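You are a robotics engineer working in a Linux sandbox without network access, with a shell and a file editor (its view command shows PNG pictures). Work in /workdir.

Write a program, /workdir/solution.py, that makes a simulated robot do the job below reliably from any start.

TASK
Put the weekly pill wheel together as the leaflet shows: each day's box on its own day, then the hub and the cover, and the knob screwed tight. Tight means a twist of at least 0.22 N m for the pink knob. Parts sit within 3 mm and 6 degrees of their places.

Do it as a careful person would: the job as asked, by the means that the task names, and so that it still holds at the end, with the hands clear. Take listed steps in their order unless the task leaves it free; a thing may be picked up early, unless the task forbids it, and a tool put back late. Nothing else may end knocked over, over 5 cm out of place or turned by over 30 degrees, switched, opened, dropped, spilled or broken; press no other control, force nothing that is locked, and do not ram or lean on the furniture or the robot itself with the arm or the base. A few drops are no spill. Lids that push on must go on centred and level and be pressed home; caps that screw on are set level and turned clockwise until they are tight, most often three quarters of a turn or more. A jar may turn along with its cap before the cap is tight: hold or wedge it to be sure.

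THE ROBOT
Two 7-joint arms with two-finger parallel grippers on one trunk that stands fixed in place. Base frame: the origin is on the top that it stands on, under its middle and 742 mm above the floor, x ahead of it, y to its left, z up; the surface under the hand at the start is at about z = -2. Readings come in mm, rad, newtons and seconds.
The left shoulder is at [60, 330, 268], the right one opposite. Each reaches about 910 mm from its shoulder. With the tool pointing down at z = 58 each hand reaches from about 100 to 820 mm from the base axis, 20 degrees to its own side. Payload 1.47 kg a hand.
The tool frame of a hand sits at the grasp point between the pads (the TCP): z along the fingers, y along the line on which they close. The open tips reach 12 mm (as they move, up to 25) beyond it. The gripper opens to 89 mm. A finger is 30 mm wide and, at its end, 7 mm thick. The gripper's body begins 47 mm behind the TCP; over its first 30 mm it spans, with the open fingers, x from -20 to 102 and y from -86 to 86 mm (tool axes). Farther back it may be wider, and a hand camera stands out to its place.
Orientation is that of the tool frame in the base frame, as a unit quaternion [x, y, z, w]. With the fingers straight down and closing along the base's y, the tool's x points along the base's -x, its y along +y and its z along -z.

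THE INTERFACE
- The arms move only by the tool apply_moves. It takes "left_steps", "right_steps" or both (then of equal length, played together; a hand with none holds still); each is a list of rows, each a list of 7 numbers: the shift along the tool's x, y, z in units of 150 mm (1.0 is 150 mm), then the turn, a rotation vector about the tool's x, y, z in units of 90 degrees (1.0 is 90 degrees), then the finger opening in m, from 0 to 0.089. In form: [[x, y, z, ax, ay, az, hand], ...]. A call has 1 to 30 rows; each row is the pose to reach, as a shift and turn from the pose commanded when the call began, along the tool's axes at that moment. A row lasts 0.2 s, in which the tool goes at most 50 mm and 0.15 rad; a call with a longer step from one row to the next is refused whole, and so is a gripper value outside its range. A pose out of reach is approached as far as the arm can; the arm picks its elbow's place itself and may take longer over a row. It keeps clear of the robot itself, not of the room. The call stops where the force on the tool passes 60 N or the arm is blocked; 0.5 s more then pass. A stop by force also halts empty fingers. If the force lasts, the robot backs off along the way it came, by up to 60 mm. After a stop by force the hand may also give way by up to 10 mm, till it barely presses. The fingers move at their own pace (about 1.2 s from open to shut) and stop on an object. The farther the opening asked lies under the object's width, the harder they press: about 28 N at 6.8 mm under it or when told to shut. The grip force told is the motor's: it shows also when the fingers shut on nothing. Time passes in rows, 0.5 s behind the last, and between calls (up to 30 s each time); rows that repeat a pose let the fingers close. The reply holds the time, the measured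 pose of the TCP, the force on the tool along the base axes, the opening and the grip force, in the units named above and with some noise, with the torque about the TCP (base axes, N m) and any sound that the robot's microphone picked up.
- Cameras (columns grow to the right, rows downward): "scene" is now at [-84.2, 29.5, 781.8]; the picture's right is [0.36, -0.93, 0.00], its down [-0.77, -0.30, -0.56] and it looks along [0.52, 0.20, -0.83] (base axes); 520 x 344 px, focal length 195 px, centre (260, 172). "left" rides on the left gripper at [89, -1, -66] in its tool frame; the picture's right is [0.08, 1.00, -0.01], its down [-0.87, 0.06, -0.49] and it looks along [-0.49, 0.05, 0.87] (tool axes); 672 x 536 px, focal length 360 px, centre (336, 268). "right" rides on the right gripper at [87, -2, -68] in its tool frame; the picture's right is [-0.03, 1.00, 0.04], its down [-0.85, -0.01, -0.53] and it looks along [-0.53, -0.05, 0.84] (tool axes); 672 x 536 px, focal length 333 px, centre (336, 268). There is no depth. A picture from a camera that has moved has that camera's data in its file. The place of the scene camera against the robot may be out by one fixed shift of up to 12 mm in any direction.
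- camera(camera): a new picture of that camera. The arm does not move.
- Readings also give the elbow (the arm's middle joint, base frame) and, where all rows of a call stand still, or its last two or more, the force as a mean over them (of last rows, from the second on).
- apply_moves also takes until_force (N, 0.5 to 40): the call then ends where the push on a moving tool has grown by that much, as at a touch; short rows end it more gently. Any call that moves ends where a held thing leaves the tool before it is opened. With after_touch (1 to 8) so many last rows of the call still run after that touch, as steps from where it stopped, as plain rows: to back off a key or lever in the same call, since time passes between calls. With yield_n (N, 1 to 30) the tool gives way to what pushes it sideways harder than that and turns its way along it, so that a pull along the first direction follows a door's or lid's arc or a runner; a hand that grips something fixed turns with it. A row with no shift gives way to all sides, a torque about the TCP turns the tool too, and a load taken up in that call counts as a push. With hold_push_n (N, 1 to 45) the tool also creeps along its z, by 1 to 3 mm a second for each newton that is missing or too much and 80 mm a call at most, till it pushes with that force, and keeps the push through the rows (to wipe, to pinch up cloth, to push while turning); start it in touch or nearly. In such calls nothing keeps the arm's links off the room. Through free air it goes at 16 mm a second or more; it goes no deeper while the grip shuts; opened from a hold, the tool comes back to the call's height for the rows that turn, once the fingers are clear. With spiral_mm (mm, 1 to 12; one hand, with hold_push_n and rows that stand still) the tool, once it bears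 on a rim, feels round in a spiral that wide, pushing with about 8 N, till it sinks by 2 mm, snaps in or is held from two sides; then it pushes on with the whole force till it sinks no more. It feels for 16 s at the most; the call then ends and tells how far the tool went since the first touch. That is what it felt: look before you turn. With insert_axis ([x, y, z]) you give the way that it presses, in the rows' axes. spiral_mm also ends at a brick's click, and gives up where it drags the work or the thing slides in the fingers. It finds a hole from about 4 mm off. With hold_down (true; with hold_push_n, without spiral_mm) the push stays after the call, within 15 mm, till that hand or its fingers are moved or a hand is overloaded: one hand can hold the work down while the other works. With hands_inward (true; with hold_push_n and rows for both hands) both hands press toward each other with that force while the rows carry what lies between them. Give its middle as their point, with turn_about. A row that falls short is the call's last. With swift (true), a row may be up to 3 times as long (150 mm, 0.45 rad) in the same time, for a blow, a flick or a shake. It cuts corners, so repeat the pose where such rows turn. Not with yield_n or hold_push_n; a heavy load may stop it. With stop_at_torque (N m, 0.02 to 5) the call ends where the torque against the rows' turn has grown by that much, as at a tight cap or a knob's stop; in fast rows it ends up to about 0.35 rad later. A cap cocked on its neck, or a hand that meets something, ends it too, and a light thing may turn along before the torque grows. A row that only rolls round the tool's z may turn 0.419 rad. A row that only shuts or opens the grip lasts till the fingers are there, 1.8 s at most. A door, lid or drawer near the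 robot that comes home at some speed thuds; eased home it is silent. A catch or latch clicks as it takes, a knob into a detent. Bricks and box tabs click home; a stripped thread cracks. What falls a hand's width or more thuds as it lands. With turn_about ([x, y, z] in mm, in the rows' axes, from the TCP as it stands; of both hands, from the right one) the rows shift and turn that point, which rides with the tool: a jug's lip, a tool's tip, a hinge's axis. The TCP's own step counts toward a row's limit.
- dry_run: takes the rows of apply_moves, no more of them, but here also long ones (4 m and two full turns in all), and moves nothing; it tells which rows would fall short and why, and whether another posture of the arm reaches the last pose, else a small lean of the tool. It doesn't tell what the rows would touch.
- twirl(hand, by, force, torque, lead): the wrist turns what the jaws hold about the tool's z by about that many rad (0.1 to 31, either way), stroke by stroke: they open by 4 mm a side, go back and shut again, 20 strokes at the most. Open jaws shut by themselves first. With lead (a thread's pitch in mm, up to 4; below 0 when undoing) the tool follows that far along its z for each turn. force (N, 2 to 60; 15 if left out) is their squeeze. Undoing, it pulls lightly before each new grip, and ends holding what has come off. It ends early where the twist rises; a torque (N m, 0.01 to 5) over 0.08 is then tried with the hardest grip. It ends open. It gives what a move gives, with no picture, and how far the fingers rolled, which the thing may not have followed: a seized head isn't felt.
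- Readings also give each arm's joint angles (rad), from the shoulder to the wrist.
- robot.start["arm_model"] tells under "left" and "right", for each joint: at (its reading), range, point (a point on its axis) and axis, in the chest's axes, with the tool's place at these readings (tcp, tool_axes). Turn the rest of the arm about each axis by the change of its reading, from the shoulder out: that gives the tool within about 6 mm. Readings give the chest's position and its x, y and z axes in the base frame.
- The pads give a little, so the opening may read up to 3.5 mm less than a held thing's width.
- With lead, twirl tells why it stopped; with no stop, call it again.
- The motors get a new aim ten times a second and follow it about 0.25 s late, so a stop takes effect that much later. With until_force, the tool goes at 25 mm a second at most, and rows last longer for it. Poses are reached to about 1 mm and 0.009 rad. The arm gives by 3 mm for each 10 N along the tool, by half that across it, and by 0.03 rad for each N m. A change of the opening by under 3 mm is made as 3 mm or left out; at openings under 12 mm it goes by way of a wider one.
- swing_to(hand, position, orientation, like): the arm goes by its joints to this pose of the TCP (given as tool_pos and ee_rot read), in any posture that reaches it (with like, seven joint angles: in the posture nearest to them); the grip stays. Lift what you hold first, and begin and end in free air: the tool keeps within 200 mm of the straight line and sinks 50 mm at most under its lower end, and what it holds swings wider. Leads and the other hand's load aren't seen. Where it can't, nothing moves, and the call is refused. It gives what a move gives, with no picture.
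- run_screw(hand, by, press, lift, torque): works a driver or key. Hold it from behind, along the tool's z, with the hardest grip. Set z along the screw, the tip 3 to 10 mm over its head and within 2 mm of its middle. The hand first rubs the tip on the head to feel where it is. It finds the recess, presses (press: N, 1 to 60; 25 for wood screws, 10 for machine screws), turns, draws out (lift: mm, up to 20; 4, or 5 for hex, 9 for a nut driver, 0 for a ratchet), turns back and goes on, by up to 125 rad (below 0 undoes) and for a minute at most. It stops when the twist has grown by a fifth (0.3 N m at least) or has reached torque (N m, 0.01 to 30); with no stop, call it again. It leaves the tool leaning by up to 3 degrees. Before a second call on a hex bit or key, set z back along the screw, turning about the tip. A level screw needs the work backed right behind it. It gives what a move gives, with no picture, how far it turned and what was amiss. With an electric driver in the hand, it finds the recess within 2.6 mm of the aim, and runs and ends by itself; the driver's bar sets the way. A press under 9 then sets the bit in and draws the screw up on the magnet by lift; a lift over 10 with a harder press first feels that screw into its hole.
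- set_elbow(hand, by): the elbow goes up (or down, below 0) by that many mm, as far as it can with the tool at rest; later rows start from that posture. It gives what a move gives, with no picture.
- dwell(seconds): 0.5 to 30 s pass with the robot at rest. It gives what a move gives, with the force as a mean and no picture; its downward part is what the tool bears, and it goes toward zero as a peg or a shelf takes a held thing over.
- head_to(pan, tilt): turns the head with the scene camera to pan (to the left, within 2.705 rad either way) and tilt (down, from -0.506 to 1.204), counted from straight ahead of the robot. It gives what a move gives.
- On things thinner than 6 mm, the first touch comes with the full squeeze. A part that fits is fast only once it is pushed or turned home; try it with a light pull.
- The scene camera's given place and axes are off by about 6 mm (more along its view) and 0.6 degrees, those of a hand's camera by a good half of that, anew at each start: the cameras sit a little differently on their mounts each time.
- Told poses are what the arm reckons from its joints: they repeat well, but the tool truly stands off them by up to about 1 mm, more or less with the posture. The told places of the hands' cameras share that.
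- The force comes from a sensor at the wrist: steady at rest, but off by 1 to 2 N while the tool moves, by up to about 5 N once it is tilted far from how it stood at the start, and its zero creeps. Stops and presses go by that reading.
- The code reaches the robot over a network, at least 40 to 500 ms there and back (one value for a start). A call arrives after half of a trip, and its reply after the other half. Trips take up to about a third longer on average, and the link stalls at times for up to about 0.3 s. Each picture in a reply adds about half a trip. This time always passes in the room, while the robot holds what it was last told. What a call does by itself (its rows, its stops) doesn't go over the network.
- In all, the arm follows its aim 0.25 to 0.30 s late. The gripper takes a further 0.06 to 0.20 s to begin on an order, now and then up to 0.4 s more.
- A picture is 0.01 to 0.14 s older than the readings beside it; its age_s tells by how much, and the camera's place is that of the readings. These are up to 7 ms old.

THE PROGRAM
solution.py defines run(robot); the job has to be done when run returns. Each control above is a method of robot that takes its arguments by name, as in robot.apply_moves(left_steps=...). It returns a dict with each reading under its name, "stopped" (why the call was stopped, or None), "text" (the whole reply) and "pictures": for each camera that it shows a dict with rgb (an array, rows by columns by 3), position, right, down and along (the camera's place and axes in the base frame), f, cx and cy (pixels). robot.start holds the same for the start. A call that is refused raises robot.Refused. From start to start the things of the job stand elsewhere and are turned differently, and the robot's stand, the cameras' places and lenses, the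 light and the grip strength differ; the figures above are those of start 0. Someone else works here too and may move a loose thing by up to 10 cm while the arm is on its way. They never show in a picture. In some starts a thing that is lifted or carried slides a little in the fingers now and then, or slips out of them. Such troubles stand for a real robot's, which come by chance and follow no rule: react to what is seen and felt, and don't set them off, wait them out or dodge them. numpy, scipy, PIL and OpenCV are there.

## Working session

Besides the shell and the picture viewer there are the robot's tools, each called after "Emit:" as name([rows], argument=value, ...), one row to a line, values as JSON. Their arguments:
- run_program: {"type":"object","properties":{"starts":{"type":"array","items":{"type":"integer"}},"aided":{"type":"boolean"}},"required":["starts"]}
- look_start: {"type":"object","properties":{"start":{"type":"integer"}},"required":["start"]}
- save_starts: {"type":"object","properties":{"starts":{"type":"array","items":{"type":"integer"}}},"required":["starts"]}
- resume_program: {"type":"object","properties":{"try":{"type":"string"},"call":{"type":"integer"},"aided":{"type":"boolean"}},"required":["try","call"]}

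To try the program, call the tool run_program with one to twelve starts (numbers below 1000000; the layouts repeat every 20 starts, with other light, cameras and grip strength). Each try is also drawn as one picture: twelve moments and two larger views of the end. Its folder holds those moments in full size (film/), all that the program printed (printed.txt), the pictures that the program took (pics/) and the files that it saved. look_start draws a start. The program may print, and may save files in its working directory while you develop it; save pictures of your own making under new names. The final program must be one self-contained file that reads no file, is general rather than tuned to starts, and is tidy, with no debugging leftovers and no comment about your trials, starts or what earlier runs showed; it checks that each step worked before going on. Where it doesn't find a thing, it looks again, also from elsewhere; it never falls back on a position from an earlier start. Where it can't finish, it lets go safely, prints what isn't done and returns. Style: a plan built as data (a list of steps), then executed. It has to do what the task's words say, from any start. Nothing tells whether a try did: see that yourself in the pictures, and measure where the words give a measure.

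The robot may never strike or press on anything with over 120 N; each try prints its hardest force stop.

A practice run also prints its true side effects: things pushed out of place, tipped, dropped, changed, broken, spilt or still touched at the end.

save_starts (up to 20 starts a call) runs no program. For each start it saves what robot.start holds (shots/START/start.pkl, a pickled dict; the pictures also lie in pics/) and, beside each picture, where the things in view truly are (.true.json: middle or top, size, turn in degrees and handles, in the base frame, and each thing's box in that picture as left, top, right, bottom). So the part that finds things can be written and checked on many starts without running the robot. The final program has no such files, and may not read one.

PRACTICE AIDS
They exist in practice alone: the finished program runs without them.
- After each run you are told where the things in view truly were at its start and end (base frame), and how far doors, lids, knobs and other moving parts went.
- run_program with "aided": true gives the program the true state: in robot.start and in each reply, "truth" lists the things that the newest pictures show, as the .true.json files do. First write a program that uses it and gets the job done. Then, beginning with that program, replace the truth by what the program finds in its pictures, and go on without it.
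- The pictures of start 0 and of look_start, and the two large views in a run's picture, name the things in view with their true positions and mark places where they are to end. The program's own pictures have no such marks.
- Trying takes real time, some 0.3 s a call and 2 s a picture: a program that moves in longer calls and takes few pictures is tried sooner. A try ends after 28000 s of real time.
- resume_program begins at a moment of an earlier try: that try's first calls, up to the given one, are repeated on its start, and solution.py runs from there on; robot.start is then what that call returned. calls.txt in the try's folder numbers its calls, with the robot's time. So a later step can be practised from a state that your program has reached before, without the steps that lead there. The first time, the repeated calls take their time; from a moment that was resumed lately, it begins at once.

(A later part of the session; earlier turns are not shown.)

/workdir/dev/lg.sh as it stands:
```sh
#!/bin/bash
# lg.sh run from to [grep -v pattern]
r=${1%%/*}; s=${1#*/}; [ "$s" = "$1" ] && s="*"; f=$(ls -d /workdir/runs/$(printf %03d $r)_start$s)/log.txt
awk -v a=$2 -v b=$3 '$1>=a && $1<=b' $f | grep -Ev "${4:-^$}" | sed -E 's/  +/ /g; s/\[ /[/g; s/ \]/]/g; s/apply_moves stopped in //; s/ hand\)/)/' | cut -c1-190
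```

```bash
cd /workdir && cat src/a_geometry* src/d_arms*
```

```text
"""Put the weekly pill wheel together: seven day boxes, hub, cover, and the knob screwed tight.

Lengths are in mm, angles in rad, poses are 4 x 4 matrices in the base frame. Things are found
by fitting their outlines to the edges and colours in the pictures.
"""
from collections import namedtuple
from contextlib import suppress
from functools import cached_property
from itertools import product

import cv2
import numpy as np
from numpy.linalg import inv, norm
from scipy.ndimage import gaussian_filter, maximum_filter
from scipy.spatial.transform import Rotation

UP = np.array([0.0, 0.0, 1.0])


# ---------------------------------------------------------------------------------- poses

def shift(x=0.0, y=0.0, z=0.0):
    pose = np.eye(4)
    pose[:3, 3] = x, y, z
    return pose


def turn(x=0.0, y=0.0, z=0.0):
    pose = np.eye(4)
    pose[:3, :3] = cv2.Rodrigues(np.array([x, y, z], float))[0]
    return pose


def grow(factor):
    return np.diag([factor, factor, factor, 1.0])


def nudge(six):
    return shift(*six[:3]) @ turn(*six[3:6])


def rotvec(pose):
    return Rotation.from_matrix(pose[:3, :3]).as_rotvec()


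def wrap(angle):
    return (angle + np.pi) % (2 * np.pi) - np.pi


def bearing(vector):
    return np.arctan2(vector[1], vector[0])


def unit(vectors):
    return vectors / np.maximum(norm(vectors, axis=-1, keepdims=True), 1e-9)


def tilt(pose):
    return np.arccos(np.clip(pose[2, 2], -1, 1))


def lean_and_heading(pose):
    """Split a turn into a lean of its z axis (rotation vector) and a heading about that axis."""
    lean = unit(np.cross(UP, pose[:3, 2])) * tilt(pose)
    return lean, bearing((turn(*-lean) @ pose)[:3, 0])


def apart(a, b):
    return norm(a[:3, 3] - b[:3, 3])


DOWN = turn(x=np.pi)


def hand_pose(x, y, z, heading):
    """Fingers straight down, the hand's camera standing out toward heading."""
    return shift(x, y, z) @ turn(z=heading) @ DOWN


def drawn_back(tool, distance):
    """A hand's pose moved upward as steeply as it can be without its pads going sideways."""
    return shift(*distance * unit(UP - tool[2, 1] * tool[:3, 1])) @ tool


def tip_reach(gap):
    """How far the finger tips stand beyond the TCP; they swing on 55 mm links."""
    return np.sqrt(55.0 ** 2 - (gap / 2 - 9.0) ** 2) - 30.0


# ---------------------------------------------------------------------------------- moving

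SHOULDERS = {"left": np.array([60.0, 330.0]), "right": np.array([60.0, -330.0])}
ROBOT_BODY = sum((solid(circle(70), -20, 330).at(shift(*place)) for place in SHOULDERS.values()),
                 solid(circle(55), -20, 900))
HAND_BALLS = np.array([[97, 0, -72, 1], [0, 58, -60, 1], [0, -58, -60, 1], [0, 0, -130, 1], [0, 0, -275, 1]])
HAND_RADII = np.array([32, 30, 30, 55, 65])
HAND_LEANS = np.array([turn(y=0.11 * step) for step in range(-10, 5)] + [turn(x=0.8), turn(x=-0.8)]) @ DOWN
NEAREST_WRIST, MOST_ROLL, MOST_LEAN, WIDE_OPEN, TRAVEL_HEIGHT = 200.0, 2.85, 1.3, 89.0, 135.0


class Trouble(Exception):
    """A step did not work out."""


class Link:
    """The robot and its latest readings."""

    def __init__(self, robot):
        self.robot, self.readings = robot, dict(robot.start)

    def call(self, name, **arguments):
        try:
            reply = getattr(self.robot, name)(**arguments)
        except self.robot.Refused as refusal:
            raise Trouble(f"{name} was refused: {refusal}") from refusal
        self.readings.update(reply)
        return reply


class Arm:
    def __init__(self, link, side):
        self.link, self.side, self.shoulder = link, side, SHOULDERS[side]
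        self.sign = np.sign(self.shoulder[1])
        self.asked_gap = WIDE_OPEN
        self.camera_correction, self.is_calibrated = np.eye(4), False
        self.table_height = 0.0

    def read(self, name):
        return np.array(self.link.readings[f"{self.side}_{name}"])

    @property
    def pose(self):
        return shift(*self.read("tool_pos")) @ turn(*Rotation.from_quat(self.read("ee_rot")).as_rotvec())

    @property
    def gap(self):
        return float(self.read("finger_gap"))

    @property
    def is_holding(self):
        return self.gap > self.asked_gap + 3

    def outward(self, pose):
        return bearing(pose[:2, 3] - self.shoulder)

    def roll(self, pose):
        """The wrist's turn at a pose, counted from where the camera stands away from the shoulder."""
        return wrap(lean_and_heading(pose @ DOWN)[1] - self.outward(pose))

    def over(self, place, height, roll=0.0):
        return hand_pose(*(place[:3, 3] + height * UP), self.outward(place) + roll)

    def room(self, pose, obstacles, most_out=0.65):
        """The least margin of a pose, in mm, against obstacles, the arm's limits and a wrist leaning far outward."""
        balls, fingers = HAND_BALLS @ pose.T, pose[:2, 2]
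        wrist_out = max(fingers @ unit(self.shoulder - pose[:2, 3]), -self.sign * fingers[1])
        return min(*(obstacles.distance(balls) - HAND_RADII), norm(balls[-1, :2] - self.shoulder) - NEAREST_WRIST,
                   60 * (MOST_ROLL - abs(self.roll(pose))), 60 * (MOST_LEAN - tilt(pose @ DOWN)),
                   150 * (most_out - wrist_out))

    def look(self):
        picture = self.link.call("camera", camera=self.side)["pictures"][self.side]
        return View(picture, self.camera_correction, finger_shape(self.gap).at(self.pose))

    def play(self, steps, **options):
        """Run steps that are given in the tool's axes; False if the call was stopped."""
        rows = [np.r_[step[:3, 3] / 150, rotvec(step) / (np.pi / 2), self.asked_gap / 1000].tolist() for step in steps]
        return not self.link.call("apply_moves", **{f"{self.side}_steps": rows}, **options)["stopped"]

    def path(self, start, goal, step=30.0):
        """Poses that lead round the shoulder to a goal, without passing the wrist's stop."""
        a, b = (np.r_[norm(pose[:2, 3] - self.shoulder), pose[2, 3], self.outward(pose), self.roll(pose),
                      lean_and_heading(pose @ DOWN)[0]] for pose in (start, goal))
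        way = b - a
        length, angle = norm([*way[:2], way[2] * max(a[0], b[0])]), abs(way[2] + way[3]) + norm(way[4:])
        return [shift(*self.shoulder + radius * np.array([np.cos(outward), np.sin(outward)]), z)
                @ turn(*lean) @ turn(z=outward + roll) @ DOWN
                for radius, z, outward, roll, *lean in np.linspace(a, b, int(max(length / step, angle / 0.14)) + 2)[1:]]

    def move(self, goal, step=30.0, **options):
        """Go to a pose; True if it was reached."""
        path = self.path(self.pose, goal, step) + [goal]
        if not all(self.play(inv(self.pose) @ path[i:i + 21], **options) for i in range(0, len(path), 21)):
            return False
        return apart(goal, self.pose) < 8 and norm(rotvec(inv(goal) @ self.pose)) < 0.08

    def go(self, goal, step=30.0):
        if not self.move(goal, step):
            raise Trouble(f"the {self.side} hand did not get to its place")

    def rise_to(self, height):
        if self.pose[2, 3] < height - 2:
            self.move(shift(z=height - self.pose[2, 3]) @ self.pose, step=20)

    def feel_to(self, goal, step=2.0):
        """Go gently to a pose; False if something was touched on the way."""
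        return self.move(goal, step, until_force=3.5)

    def swing(self, goal):
        """Go by the joints, into the posture with the elbow above the shoulder."""
        like = [-self.sign * self.outward(goal), -0.1, 0, 2.4, 0, 1.0, self.sign * self.roll(goal)]
        self.link.call("swing_to", hand=self.side, position=goal[:3, 3].tolist(), like=np.array(like).tolist(),
                       orientation=Rotation.from_matrix(goal[:3, :3]).as_quat().tolist())
        if apart(goal, self.pose) > 10:
            raise Trouble(f"the {self.side} arm was stopped in a swing")

    def push(self, way):
        """Shift the tool's aim along the base's axes, whether or not something holds the tool back."""
        self.play([shift(*way @ self.pose[:3, :3])] * 3)

    def twist(self, axis, angle, step=0.14, **options):
        """Turn the tool clockwise round the upright through a place; False if that was stopped."""
        for part in np.diff(np.linspace(0, angle, int(abs(angle) / 3) + 2)):
            back = inv(self.pose)
            turns = [turn(*-share * back[:3, 2]) for share in np.linspace(0, part, int(abs(part) / step) + 2)[1:]]
            if not self.play(turns, turn_about=(back @ axis)[:3, 3].tolist(), **options):
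                return False
        return True

    def set_gap(self, gap):
        if abs(gap - self.asked_gap) > 0.5:
            self.asked_gap = float(np.clip(gap, 0, WIDE_OPEN))
            self.play([np.eye(4)])
```

```bash
cd /workdir && cat src/f_job.py
```

```text
# ---------------------------------------------------------------------------------- the job

LOOKOUTS = ((430, 230, 330), (340, 380, 290), (390, 40, 290), (290, 200, 220))
PARKING = (370, 370, 300)
STROKE_ROLL, WIND, BRACE_FORCE = 2.4, 0.6, 33.0
TIGHT, AIMED_TWIST = 0.22, 0.32


class Job:
    def __init__(self, robot):
        self.link, self.table = Link(robot), Table()
        self.left, self.right = Arm(self.link, "left"), Arm(self.link, "right")
        self.held = self.grip = None

    # ------------------------------------------------------------------ getting about

    def leaflet_room(self, pose):
        """How much farther from the leaflet a hand is than it needs to turn freely."""
        return self.table.leaflet.distance((pose @ shift(z=-60))[None, :, 3])[0] - 150

    def off_leaflet(self, pose):
        while self.leaflet_room(pose) < 0:
            pose = shift(*-10 * self.table.leaflet_pose[:3, 0]) @ pose
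        return pose

    def detour(self, arm, start, end):
        """The poses by which a hand gets from one pose to another without nearing the leaflet."""
        first, last = self.off_leaflet(start), self.off_leaflet(end)
        nearest = min(arm.path(first, last), key=self.leaflet_room)
        return [first, self.off_leaflet(nearest), last] if self.leaflet_room(nearest) < -5 else [first, last]

    def travel(self, arm, goal):
        """Take an empty hand to a pose, over everything on the table."""
        if apart(arm.pose, goal) < 30 and abs(arm.roll(goal) - arm.roll(arm.pose)) < 0.4:
            return arm.go(goal)
        arm.rise_to(TRAVEL_HEIGHT)
        first, *rest = self.detour(arm, arm.pose, shift(z=max(0, TRAVEL_HEIGHT - goal[2, 3])) @ goal)
        if apart(arm.pose, first) > 3:
            arm.move(first)
        for pose in rest:
            arm.swing(pose)
        if apart(arm.pose, goal) > 3:
            arm.go(goal)

    def park(self, arm):
        goal = hand_pose(*np.multiply(PARKING, (1, arm.sign, 1)), 0)
        if apart(arm.pose, goal) > 10:
            self.travel(arm, goal)

    def use(self, arm):
        self.park(self.right if arm is self.left else self.left)
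        return arm

    def overlook(self, arm, lookout):
        self.travel(self.use(arm), hand_pose(*np.multiply(lookout, (1, arm.sign, 1)), 0))
        arm.set_gap(WIDE_OPEN)
        return arm.look()

    def look_at_dish(self, arm, roll=0.0, height=TRAVEL_HEIGHT + 5):
        self.travel(self.use(arm), arm.over(self.table.dish, height, roll) @ shift(5))
        arm.set_gap(WIDE_OPEN)
        return arm.look()

    # ------------------------------------------------------------------ finding

    def sees_dish(self, arm, view, but=None):
        table, sizes = self.table, (1.0,) if arm.is_calibrated else np.linspace(0.85, 1.15, 11)
        return (arm.is_calibrated and table.track_dish(view, arm.table_height, but=but)
                or table.spot_dish(view, arm.table_height, sizes, but))

    def require_dish(self, arm, view, but=None):
        size = self.sees_dish(arm, view, but)
        if not size:
            raise Trouble("the dish is not where it was")
        return size

    def find_dish(self, arm):
        if not any(self.sees_dish(arm, self.overlook(arm, lookout)) for lookout in LOOKOUTS[2::-1]):
            raise Trouble("the dish is not to be seen")

    def look_round(self, arm):
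        for lookout in LOOKOUTS:
            view = self.overlook(arm, lookout)
            self.sees_dish(arm, view)
            yield view

    def find(self, part):
        """Look for a part from one lookout after another, and note others that show. A lost one may have tumbled."""
        table = self.table
        first = part.arm or (self.left if part in table.boxes else self.right)
        kin = table.boxes if part in table.boxes else table.parts[len(table.boxes):]
        for arm in (first, self.right if first is self.left else self.left):
            views = self.look_round(arm)
            if part.arm and part.colour:
                views = list(views)
                if table.spot_any_way_up(views, part):
                    return
            for view, lookout in zip(views, LOOKOUTS):
                below = shift(lookout[0] - 90, arm.sign * lookout[1], arm.table_height)
                for sought, height in [(other, 3) for other in kin] + [(part, 17), (part, 33)]:
                    if sought.pose is None and table.spot(view, sought, below @ shift(z=height), 290, 4):
                        if sought.arm is None:
                            sought.arm = self.left if sought.pose[1, 3] > table.dish[1, 3] else self.right
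                            sought.first_pose = sought.pose
                if part.pose is not None:
                    return
        raise Trouble(f"the {part.name} is not to be seen")

    def see_held(self, arm):
        """Measure, in one picture, how the part sits in the fingers and where the dish stands."""
        part, view = self.held, arm.look()
        self.check_hold(arm)
        pads = arm.pose @ shift(z=tip_reach(arm.gap) - 5) @ turn(x=np.pi / 2)
        in_pads = inv(pads) @ arm.pose @ inv(self.grip)
        shape, others = part.shape.plain.at(in_pads), self.table.others(part)
        stayed = Fit([view], shape, pads, (0.3, 0.3, 0.3, 0.003, 0.003, 0.005), others, reaches=(3, 2))
        slid = seek(view, shape, pads, 10, 0.3, 2, (3, 3, 0.5, 0.01, 0.01, 0.05), others, count=3)[0]
        fit = slid if slid.support > stayed.support + 0.08 else stayed
        if not fit.is_good(0.45):
            raise Trouble(f"the {part.name} sits askew in the fingers")
        self.grip = inv(fit.pose @ in_pads) @ arm.pose
        if not self.table.track_dish(view, arm.table_height, fit.shape.at(fit.pose)):
            raise Trouble("the dish is not where it was")

    # ------------------------------------------------------------------ taking

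    def seat_pose(self, part, tool):
        """Where the part is to go; a round one is turned to suit the arm that holds it by this grip."""
        pose, arm = self.table.dish @ part.seat, part.arm
        if part.swing:
            return pose
        return pose @ turn(z=(STROKE_ROLL if part is self.table.knob else 0) - arm.roll(pose @ tool))

    def grip_cost(self, part, pose, grip, others):
        arm, tools = part.arm, [pose @ grip.tool] + [self.seat_pose(part, grip.tool) @ grip.tool] * grip.direct
        room = min(arm.room(tool, self.table.obstacles) for tool in tools)
        clash = max(-finger_room(tools[0], grip.width + 3, others), -0.2 * arm.room(tools[0], others), 0)
        failures = sum(norm((tools[0] - failed) @ HAND_BALLS[[0, -1]].T) < 25 for failed in part.failed_grips)
        return (5 * max(-room, 0) + max(15 - room, 0) + 25 * clash + 25 * failures + 30 * (not grip.direct)
                + 30 * tilt(tools[0] @ DOWN) + 2 * abs(arm.roll(tools[0])) + 50 * tilt(part.most_upright(grip.tool)))

    def best_grip(self, part, pose, only_direct=False):
        others = self.table.others(part) + ground(part.foot(pose))
        grips = part.righting_grips() if tilt(pose) > TUMBLED else part.grips()
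        return min(((self.grip_cost(part, pose, grip, others), grip) for grip in grips
                    if grip.direct or not only_direct), key=lambda pair: pair[0])

    def approach(self, part):
        """Get the open hand over a part and see it from there. Gives the grip and, if one is needed, a bare place."""
        table, place, grip = self.table, None, None
        for _ in range(6):
            if part.pose is None:
                self.find(part)
            self.make_room(part.arm)
            grip, expected = self.best_grip(part, part.pose)[1], part.pose
            if not grip.direct:
                place = table.clear_place(self.overlook(part.arm, LOOKOUTS[0]), part)
            part.failed_grips.append(expected @ grip.tool)
            self.travel(self.use(part.arm), shift(z=45) @ expected @ grip.tool)
            part.arm.set_gap(WIDE_OPEN)
            if not table.spot(part.arm.look(), part, expected, 15, 3):
                part.pose = None
                continue
            part.failed_grips.pop()
            if not part.swing:
                part.pose = part.pose @ turn(z=lean_and_heading(inv(part.pose) @ expected)[1])
            if apart(part.pose, expected) < 10 and norm(rotvec(inv(expected) @ part.pose)) < 0.15:
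                return grip, place
        raise Trouble(f"the {part.name} is not where it was seen")

    def pick(self, part, grip):
        arm, tool, others = part.arm, part.pose @ grip.tool, self.table.others(part)
        play = next((play for play in (10, 8, 6, 4) if finger_room(tool, grip.width + play, others) > 1), 3)
        part.failed_grips.append(tool)
        arm.set_gap(grip.width + play)
        arm.go(drawn_back(tool, 2 * grip.depth + 6))
        if not arm.feel_to(tool, step=3) and apart(arm.pose, tool) > grip.depth / 2:
            raise Trouble(f"the fingers met something on the way to the {part.name}")
        arm.set_gap(grip.width - SQUEEZE)
        if abs(arm.gap - grip.width) > 3.5:
            raise Trouble(f"the fingers missed the {part.name}")
        part.failed_grips.pop()
        x, _, z = (inv(tool) @ arm.pose)[:3, 3]
        self.held, self.grip = part, grip.tool @ shift(x, 0, z)

    # ------------------------------------------------------------------ putting

    def check_hold(self, arm):
        if not arm.is_holding:
            part, self.held = self.held, None
            part.pose = None
            raise Trouble(f"the {part.name} slipped out of the fingers")

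    def carry(self, goal):
        """Take the held part over a pose, just high enough to pass the post."""
        arm, table = self.held.arm, self.table
        height = table.dish[2, 3] + POST_TOP * table.scale + 8
        start, end = (shift(z=max(0, height - self.held.foot(pose))) @ pose @ self.grip
                      for pose in (arm.pose @ inv(self.grip), goal))
        for pose in (start, *self.detour(arm, start, end), end):
            if norm((pose - arm.pose) @ HAND_BALLS.T) > 8:
                arrived = arm.move(pose, step=25)
                self.check_hold(arm)
                if not arrived:
                    self.held.failed_grips.append(self.held.pose @ self.grip)
                    raise Trouble(f"the {self.held.name} could not be carried to its place")

    def is_engaged(self, part, pose, height=0.0):
        """Whether a part at this pose is in its pocket or on the post, no higher than it needs to be."""
        aside, above, turned = part.misfit(inv(self.table.dish) @ pose)
        return aside < 2.5 and turned < 0.1 and above < max(height + 1.5, part.engaged)

    def release(self, arm, play=4.0):
        if self.held:
            pose = arm.pose @ inv(self.grip)
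            self.held.pose, play = (None, 16) if tilt(pose) > TUMBLED else (levelled(pose), play)
            self.held = None
        arm.set_gap(arm.gap + play)
        arm.move(drawn_back(arm.pose, 12 + 2 * play), step=7)

    def set_down(self, goal):
        """Put the held part down, by touch, at about a pose."""
        arm = self.held.arm
        self.carry(goal)
        if arm.feel_to(shift(z=5) @ goal @ self.grip, step=5):
            arm.feel_to(shift(z=-8) @ goal @ self.grip, step=1.2)
        self.check_hold(arm)
        self.release(arm)

    def move_aside(self, part, place):
        """Set the held part on a bare place, as upright as can be and turned so that it can be taken for its seat."""
        standing, obstacles = part.most_upright(self.grip), self.table.obstacles + self.table.others(part)

        def cost(pose):
            room = part.arm.room(pose @ standing @ self.grip, obstacles)
            return min(self.best_grip(part, pose, only_direct=True)[0], 60) + 3 * max(20 - room, 0)

        self.set_down(min((place @ turn(z=angle) for angle in np.arange(12) * np.pi / 6), key=cost) @ standing)

    def lower_into_seat(self, part):
        """Bring the held part down into its seat, or as near to it as the fingers get between the boxes."""
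        arm, table = part.arm, self.table

        def at(height, aside=0.0):
            return shift(z=height) @ self.seat_pose(part, self.grip) @ self.grip @ shift(aside)

        def above():
            return (arm.pose - at(0))[2, 3]

        self.carry(self.seat_pose(part, self.grip))
        for aside in (0, 0, 0.8, -0.8, 1.6, -1.6):
            self.see_held(arm)
            if above() > part.mouth + 20:
                arm.move(at(above()))
                if not arm.feel_to(at(part.mouth + 4), step=4):
                    arm.move(shift(z=6) @ arm.pose)
                    continue
                self.see_held(arm)
            lowest = 0.3
            if finger_room(at(0), arm.gap + 4, table.seated().at(table.dish)) < 0.3:
                lowest = next(height for height in np.arange(0, 30, 0.3)
                              if finger_room(at(height), arm.gap + 4, table.seated().at(table.dish)) > 1)
            arm.move(at(above(), aside))
            if arm.feel_to(at(max(part.mouth - 5, lowest), aside), step=1.2) and above() > lowest + 0.5:
                arm.feel_to(at(lowest, aside), step=2.5)
            self.see_held(arm)
            if self.is_engaged(part, arm.pose @ inv(self.grip), lowest):
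                return
            arm.move(shift(z=max(part.mouth + 4 - above(), 4)) @ arm.pose, step=5)
        raise Trouble(f"the {part.name} does not go into its seat")

    def make_room(self, arm):
        """If the dish stands too close to the robot or the leaflet, slide it back by its post."""
        table = self.table

        def is_handy(pose, margin):
            return (norm(pose[:2, 3]) > 240 + margin and table.leaflet.distance(pose[None, :, 3])[0] > 80 + margin
                    and all(norm(pose[:2, 3] - place) > NEAREST_WRIST + 65 + margin for place in SHOULDERS.values()))

        if is_handy(table.dish, 0) or apart(table.dish, table.first_dish) < 20:
            return
        roll = max(np.arange(-2, 2.1, 0.5),
                   key=lambda roll: min(arm.room(arm.over(table.dish, 60, roll), table.obstacles), 40) - abs(roll))
        self.require_dish(arm, self.look_at_dish(arm, roll))
        ways = [shift(*share * (table.first_dish - table.dish)[:2, 3]) for share in np.linspace(0.1, 1, 10)]
        way = next((way for way in ways if is_handy(way @ table.dish, 25)), ways[-1])
        tips = (40 if table.cover.in_dish is None else 52) * table.scale
        arm.set_gap(45)
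        arm.go(arm.over(table.dish, 115, roll))
        if not arm.feel_to(arm.over(table.dish, tips + tip_reach(18), roll), step=5):
            raise Trouble("the fingers met something on the way to the post")
        arm.set_gap(0)
        before = arm.pose
        arm.move(way @ before, step=5, until_force=8)
        table.dish = shift(*(arm.pose - before)[:2, 3]) @ table.dish
        self.release(arm, play=30)
        self.require_dish(arm, self.look_at_dish(arm))

    def check_seats(self, arm, newest):
        """Look at the wheel from above and measure the newest part's seat, and those of all parts in the open."""
        table = self.table
        roll = np.clip(arm.roll(arm.pose), -2, 2)
        for roll in (roll, roll - np.copysign(2, roll)):
            view = self.look_at_dish(arm, roll)
            self.require_dish(arm, view, but=newest)
            index = table.parts.index(newest)
            parts = table.parts[:index + 1] if index < table.parts.index(table.cover) else [newest]
            table.check_seats(view, parts)
            if all(part.in_dish is not None for part in parts):
                return
        raise Trouble(", ".join(part.name for part in parts if part.in_dish is None) + " not seated")

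    def fetch(self, part):
        """Take a part so that it can be seated, with stops on a bare place if it lies awkwardly."""
        for _ in range(5):
            grip, place = self.approach(part)
            self.pick(part, grip)
            if grip.direct:
                return
            self.move_aside(part, place)
        raise Trouble(f"no good grip on the {part.name}")

    # ------------------------------------------------------------------ the knob

    def see_knob(self, arm, view):
        """How high the knob stands over its seat, or None if it isn't upright on the post."""
        table, knob = self.table, self.table.knob
        self.require_dish(arm, view)
        fit = max((Fit([view], knob.shape, table.dish @ knob.seat @ shift(z=height), (1, 1, 3, 0.01, 0.01))
                   for height in np.arange(0, knob.mouth + 1, 1.5)), key=lambda fit: fit.score)
        off_centre, height, turned = knob.misfit(inv(table.dish) @ fit.pose)
        knob.pose = fit.pose if fit.is_good(0.5) and off_centre < 3 and turned < 0.1 else None
        return None if knob.pose is None else height

    def stroke(self, arm, home):
        """Turn the gripped knob through the wrist's range, keeping the dish down at home; False if it binds."""
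        back, before = np.clip((home - self.table.dish)[:2, 3], -5, 5), arm.pose
        arm.push(np.r_[back, -4])
        axis = shift(*(arm.pose - before)[:3, 3]) @ self.table.knob.pose
        free = arm.twist(axis, arm.roll(arm.pose) + STROKE_ROLL, stop_at_torque=0.1)
        if free:
            arm.push(4 * UP)
        return free

    def wind(self, arm, angles, **options):
        """Grip the knob, turn it on by these angles, let go and turn back. Gives the twist felt after each."""
        knob, rest, twists = self.table.knob, arm.read("torque"), []
        arm.set_gap(0)
        if abs(arm.gap - knob.width) > 3.5:
            raise Trouble("the fingers missed the knob")
        for angle in angles:
            arm.twist(knob.pose, angle, **options)
            twists.append((arm.read("torque") - rest)[2])
        arm.set_gap(knob.width + 8)
        arm.twist(knob.pose, -sum(angles))
        return twists

    def brace(self, pose):
        """Press the wheel on the table with the left hand's open fingers, one each side of the knob."""
        arm = self.left
        arm.set_gap(WIDE_OPEN)
        arm.swing(shift(z=10) @ pose @ shift(z=-170))
        arm.go(shift(z=10) @ pose @ shift(z=-50), step=20)
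        clear = arm.feel_to(shift(z=6) @ pose, step=5)
        rest = arm.read("wrist_force")
        if not clear or arm.feel_to(shift(z=-4) @ pose):
            raise Trouble("the left hand did not meet the cover where it should")
        for _ in range(6):
            force = arm.read("wrist_force") - rest
            arm.push(np.r_[np.clip(0.4 * force[:2], -2, 2), max(0.3 * (force[2] - BRACE_FORCE - 2), -4)])

    def two_hand_poses(self):
        """Poses in which the hands lean apart, the left one on the cover, the right one on the knob."""
        table, knob = self.table, self.table.knob

        def poses(side):
            brace = shift(*table.dish[:3, 3]) @ turn(z=side) @ shift(6, 0, COVER_PLATE * table.scale) @ turn(y=0.66)
            pinch = shift(*knob.pose[:3, 3] + 8 * UP) @ turn(z=side + np.pi + WIND / 2) @ turn(y=0.44)
            return brace @ shift(-15, 0, tip_reach(WIDE_OPEN)) @ DOWN, pinch @ shift(z=tip_reach(knob.width)) @ DOWN

        def merit(side):
            rooms = [arm.room(pose @ shift(z=-back), table.obstacles, most_out=1)
                     for arm, pose in zip((self.left, self.right), poses(side)) for back in (0, 110)]
            return min(*rooms, 30) - 10 * abs(side - np.radians(100))

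        return poses(max(np.radians(np.arange(20, 161, 5)), key=merit))

    # ------------------------------------------------------------------ the plan's steps

    def survey(self):
        table = self.table
        scene = View(self.link.call("camera", camera="scene")["pictures"]["scene"])
        table.spot_dish(scene, 0, sizes=(0.94, 1.0, 1.06))
        seen = table.spot_leaflet(scene)
        for arm in (self.left, self.right):
            arm.rise_to(330)
        for arm in (self.left, self.right):
            self.park(arm)
        if not seen and not table.spot_leaflet(View(self.link.call("camera", camera="scene")["pictures"]["scene"])):
            self.travel(self.left, hand_pose(300, 60, 300, 0) @ turn(z=2.3))
            table.spot_leaflet(self.left.look())
        if table.dish is None:
            self.find_dish(self.right)

    def calibrate(self, side):
        """Measure how a hand's camera sits, from three views of the dish and a touch on its post."""
        arm, table = getattr(self, side), self.table
        self.make_room(arm)
        views, places, size_is_known = [], [], self.left.is_calibrated or self.right.is_calibrated
        for roll, height in ((0, 220), (-2.1, 140), (2.1, 110)):
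            views.append(self.look_at_dish(arm, roll, height))
            size = self.require_dish(arm, views[-1])
            if size_is_known:
                table.dish, size = shift(*(1 - 1 / size) * (views[-1].pose - table.dish)[:3, 3]) @ table.dish, 1
            places.append(table.dish[:, 3])
        misses = np.mean(places, 0) - places
        leeway = (5, 5, 10, 0, 0, 0.1, 0 if size_is_known else 0.05, 3, 3, 4, 0.01, 0.01, 0.01)
        fit = Fit(views, table.wheel().at(grow(size)), shift(*misses[-1, :3]) @ table.dish, leeway,
                  reaches=(8, 6, 4, 3, 2, 1.5),
                  camera_shift=np.mean([inv(view.pose)[:3] @ miss for view, miss in zip(views, misses)], 0))
        if not fit.is_good(0.7):
            raise Trouble("the views of the dish do not agree")
        table.dish, scale = fit.pose, table.scale * size * (1 + fit.change[6])
        touch = arm.over(table.dish, POST_TOP * scale + tip_reach(18), 2.1) @ shift(y=12.5)
        arm.set_gap(18)
        arm.go(shift(z=17) @ touch)
        if arm.feel_to(shift(z=-15) @ touch, step=1.5):
            raise Trouble("the post was not felt")
        error = shift(z=(arm.pose - touch)[2, 3])
        arm.rise_to(TRAVEL_HEIGHT)
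        arm.camera_correction = arm.camera_correction @ inv(views[0].pose) @ error @ views[0].pose @ nudge(fit.change[7:])
        table.dish = error @ table.dish
        arm.table_height, arm.is_calibrated = table.dish[2, 3], True
        if not size_is_known:
            table.set_scale(scale)
            table.correct_first_sight()
            self.left.table_height = self.right.table_height = arm.table_height

    def install(self, name):
        """Seat the named part, and first any earlier one that has left its seat."""
        for part in self.table.parts:
            if part.in_dish is None and part.pose is not None and self.is_engaged(part, part.pose):
                with suppress(Trouble):
                    self.check_seats(part.arm, part)
            if part.in_dish is None:
                self.fetch(part)
                self.lower_into_seat(part)
                self.release(part.arm)
                self.check_seats(part.arm, part)
            if part.name == name:
                return

    def screw_on(self):
        """Set the knob on the post and run it down till it binds or takes the wheel along."""
        table, knob = self.table, self.table.knob
        lies_apart = knob.arm is None or knob.pose is not None and apart(knob.pose, table.dish) > WHEEL_RADIUS
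        if lies_apart or self.see_knob(knob.arm, self.look_at_dish(knob.arm)) is None:
            self.fetch(knob)
            self.lower_into_seat(knob)
            knob.pose = knob.arm.pose @ inv(self.grip)
            self.stroke(knob.arm, table.dish)
            self.held = None
        arm, home, pinch_height = knob.arm, table.dish, knob.height - knob.depth + tip_reach(knob.width)
        arm.set_gap(knob.width + 14)
        for _ in range(26):
            pinch = arm.over(knob.pose, pinch_height, STROKE_ROLL)
            arm.go(shift(z=max(0, (arm.pose - pinch)[2, 3])) @ pinch)
            heading, height = bearing(table.dish[:, 0]), self.see_knob(arm, arm.look())
            if height is None:
                raise Trouble("the knob does not stand on the post")
            if height < 0 or height < 1.3 and abs(wrap(bearing(table.dish[:, 0]) - heading)) > 0.2:
                break
            if not arm.feel_to(arm.over(knob.pose, pinch_height, STROKE_ROLL), step=5):
                raise Trouble("the fingers met something on the way to the knob")
            arm.set_gap(knob.width - SQUEEZE)
            free = self.stroke(arm, home)
            arm.set_gap(knob.width + 14)
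            if height < 1.3 and not free:
                break
        else:
            raise Trouble("the knob does not run down")

    def tighten(self):
        """Hold the wheel with one hand and turn the knob with the other till the twist is reached."""
        arm, knob = self.right, self.table.knob
        self.make_room(arm)
        if self.see_knob(arm, self.look_at_dish(arm)) is None:
            raise Trouble("the knob does not stand on the post")
        brace, pinch = self.two_hand_poses()
        arm.set_gap(knob.width + 12)
        self.travel(arm, pinch @ shift(z=-60))
        twists, reached = [], [0.0]
        try:
            self.brace(brace)
            if not arm.feel_to(pinch, step=5):
                raise Trouble("the fingers met something on the way to the knob")
            for _ in range(40):
                if self.left.read("wrist_force")[2] < BRACE_FORCE / 2:
                    raise Trouble("the left hand no longer holds the wheel down")
                twists += self.wind(arm, [WIND / 3] * 3, step=0.07)
                reached.append(sorted(twists)[-2])
                if reached[-1] > AIMED_TWIST or sum(twist > TIGHT + 0.02 for twist in reached) > 4:
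                    break
                pads_slip = 0.15 < reached[-1] < reached[-2] + 0.03
                if pads_slip:
                    self.wind(arm, [WIND], step=0.4, swift=True)
        finally:
            arm.set_gap(knob.width + 8)
            arm.move(pinch @ shift(z=-70), step=15)
            if apart(self.left.pose, brace) < 100:
                self.left.push(18 * UP)
                self.left.rise_to(brace[2, 3] + 8)
                self.left.move(shift(z=10) @ brace @ shift(z=-170))
        if reached[-1] < TIGHT:
            raise Trouble(f"the knob took only {reached[-1]:.2f} N m")
        print(f"knob tightened with {reached[-1]:.2f} N m")

    def inspect(self):
        try:
            self.check_seats(self.right, self.table.knob)
        finally:
            self.park(self.right)

    def recover(self):
        """After trouble: put back what is held, get the hands clear, and see where the dish is."""
        with suppress(Trouble):
            if self.held and not self.is_engaged(self.held, self.held.arm.pose @ inv(self.grip)):
                self.set_down(self.held.pose)
        for arm in (self.right, self.left):
            with suppress(Trouble):
                if arm.is_holding:
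                    self.release(arm)
                arm.rise_to(TRAVEL_HEIGHT)
        with suppress(Trouble):
            self.find_dish(min((self.left, self.right), key=lambda arm: arm.pose[2, 3]))


PLAN = [(Job.survey,), (Job.calibrate, "right"), (Job.calibrate, "left"),
        *[(Job.install, f"{colour} box") for colour in BOX_ORDER],
        (Job.install, "hub"), (Job.install, "cover"), (Job.screw_on,), (Job.tighten,), (Job.inspect,)]
TRIES = 6


def run(robot):
    job = Job(robot)
    titles = [" ".join([action.__name__, *arguments]) for action, *arguments in PLAN]
    for index, (action, *arguments) in enumerate(PLAN):
        for _ in range(TRIES):
            try:
                action(job, *arguments)
                break
            except Trouble as trouble:
                print(f"{titles[index]}: {trouble}")
                job.recover()
        else:
            print("not done:", ", ".join(titles[index:]))
            return
    print("the pill wheel is put together")
```

```bash
cd /workdir && dev/lg.sh 68/2052 108 182
```

```text
 109 pick red box lean 0.00 w 45 to 0.00 True roll 1.21 gap -0.10 room 77.73
 112 # DROPPED red box [406.0, 261.0, 25.0] 90 from dish 227
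 112 TROUBLE install the red box slipped out of the fingers
 112 > recover t=211.2
 113 > find_dish left t=212.5
 116 track_dish True at [410.3 34.7 -1.9] tilt 0.0/0 err [-0.7 0.7 0.1] -0.5 yaw -9.0 scores 83/96
 116 > install red box t=215.7
 116 > find red box t=215.7
 118 track_dish True at [410. 34.5 -1.8] tilt 0.0/0 err [-1. 0.5 0.2] -0.4 yaw -9.0 scores 82/89
 120 track_dish True at [409.8 34.4 -1.7] tilt 0.0/0 err [-1.2 0.4 0.3] -0.6 yaw -9.0 scores 87/100 47/98
 122 track_dish True at [410.4 34.2 -1.9] tilt 0.0/0 err [-0.6 0.2 0.1] -0.6 yaw -9.0 scores 83/96
 124 track_dish True at [410.3 33.9 -1.9] tilt 0.0/0 err [-0.7 -0.1 0.1] -0.6 yaw -9.0 scores 80/81
 124 spot_any_way_up red box True at [401.6 273.8 24.8] tilt 91.1/90 err [0. 0.6 24.8] -105.5 scores 70/100 69/100 66/100
 126 clear_place [338. 320. 2.09]
 129 spot red box False none (true ([394.0, 310.0, 25.0], 90)) scores 12/14 10/14
 129 > find red box t=250.2
 132 track_dish True at [409.9 34.3 -1.8] tilt 0.0/0 err [-1.1 0.3 0.2] -0.4 yaw -9.0 scores 82/89
 134 track_dish True at [409.8 34.3 -1.7] tilt 0.0/0 err [-1.2 0.3 0.3] -0.8 yaw -9.0 scores 89/100 29/83
 136 track_dish True at [410.3 34.5 -1.9] tilt 0.0/0 err [-0.7 0.5 0.1] -0.6 yaw -9.0 scores 83/95
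 138 track_dish True at [410.3 33.9 -2.] tilt 0.0/0 err [-0.7 -0.1 0.] -0.6 yaw -9.0 scores 80/82
 138 spot_any_way_up red box True at [390.5 323.6 25.2] tilt 91.2/90 err [0.1 1.1 25.2] -107.9 scores 93/97 90/100 88/94
 140 clear_place [346. 386. 2.05]
 143 spot red box True at [394.4 324.5 28.8] tilt 90.2/90 err [3.8 1.9 28.8] -93.7 scores 77/100 75/100
 147 pick red box lean 0.03 w 26 to 0.77 False roll 0.31 gap -0.12 room 76.43
 147 > move_aside red box t=293.1
 147 > set_down t=293.1
 149 # apply_moves {'left hand out of reach, approached as far as the arm can': "row 21 (row 21: the arm would meet the robot's body; short by 4.0 mm and 0.14 rad)"}
 150 REFUSED apply_moves row 1 steps farther than a row can; nothing moved
 150 TROUBLE set_down apply_moves was refused: row 1 steps farther than a row can; nothing moved
 150 TROUBLE move_aside apply_moves was refused: row 1 steps farther than a row can; nothing moved
 150 TROUBLE install apply_moves was refused: row 1 steps farther than a row can; nothing moved
 150 > recover t=299.9
 150 > set_down t=299.9
 154 # row 7 (left): touch 
 157 > find_dish left t=315.9
 160 track_dish True at [410.1 34.4 -1.9] tilt 0.0/0 err [-0.9 0.4 0.1] -0.6 yaw -9.0 scores 81/96
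 160 > install red box t=320.7
 160 > find red box t=320.7
 162 track_dish True at [409.9 34.4 -1.8] tilt 0.0/0 err [-1.1 0.4 0.2] -0.4 yaw -9.0 scores 82/89
 164 track_dish True at [410.1 34.5 -1.7] tilt 0.0/0 err [-0.9 0.5 0.3] -0.6 yaw -9.0 scores 90/100 47/99
 166 track_dish True at [410.3 34.3 -1.9] tilt 0.0/0 err [-0.7 0.3 0.1] -0.5 yaw -9.0 scores 83/96
 168 track_dish True at [410.3 33.9 -1.9] tilt 0.0/0 err [-0.7 -0.1 0.1] -0.6 yaw -9.0 scores 77/82
 168 spot_any_way_up red box True at [390.9 324.2 25.1] tilt 91.4/90 err [0.5 0.7 25.1] -109.4 scores 66/96 64/95 66/91
 170 clear_place [346. 386. 2.07]
 173 spot red box True at [393.6 324.8 30.1] tilt 89.9/90 err [2.9 1.1 30.1] -89.5 scores 78/100 77/100 76/100
 177 pick red box lean 0.10 w 26 to 0.77 False roll 0.31 gap -0.12 room 72.29
 177 > move_aside red box t=365.5
 177 > set_down t=365.5
 180 # apply_moves {'left hand out of reach, approached as far as the arm can': "row 1 (row 1: the arm would meet the robot's body; short by 5.0 mm and 0.14 rad)"}
 180 TROUBLE set_down the red box could not be carried to its place
 180 TROUBLE move_aside the red box could not be carried to its place
 180 TROUBLE install the red box could not be carried to its place
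 180 > recover t=373.1
 180 > set_down t=373.1
```

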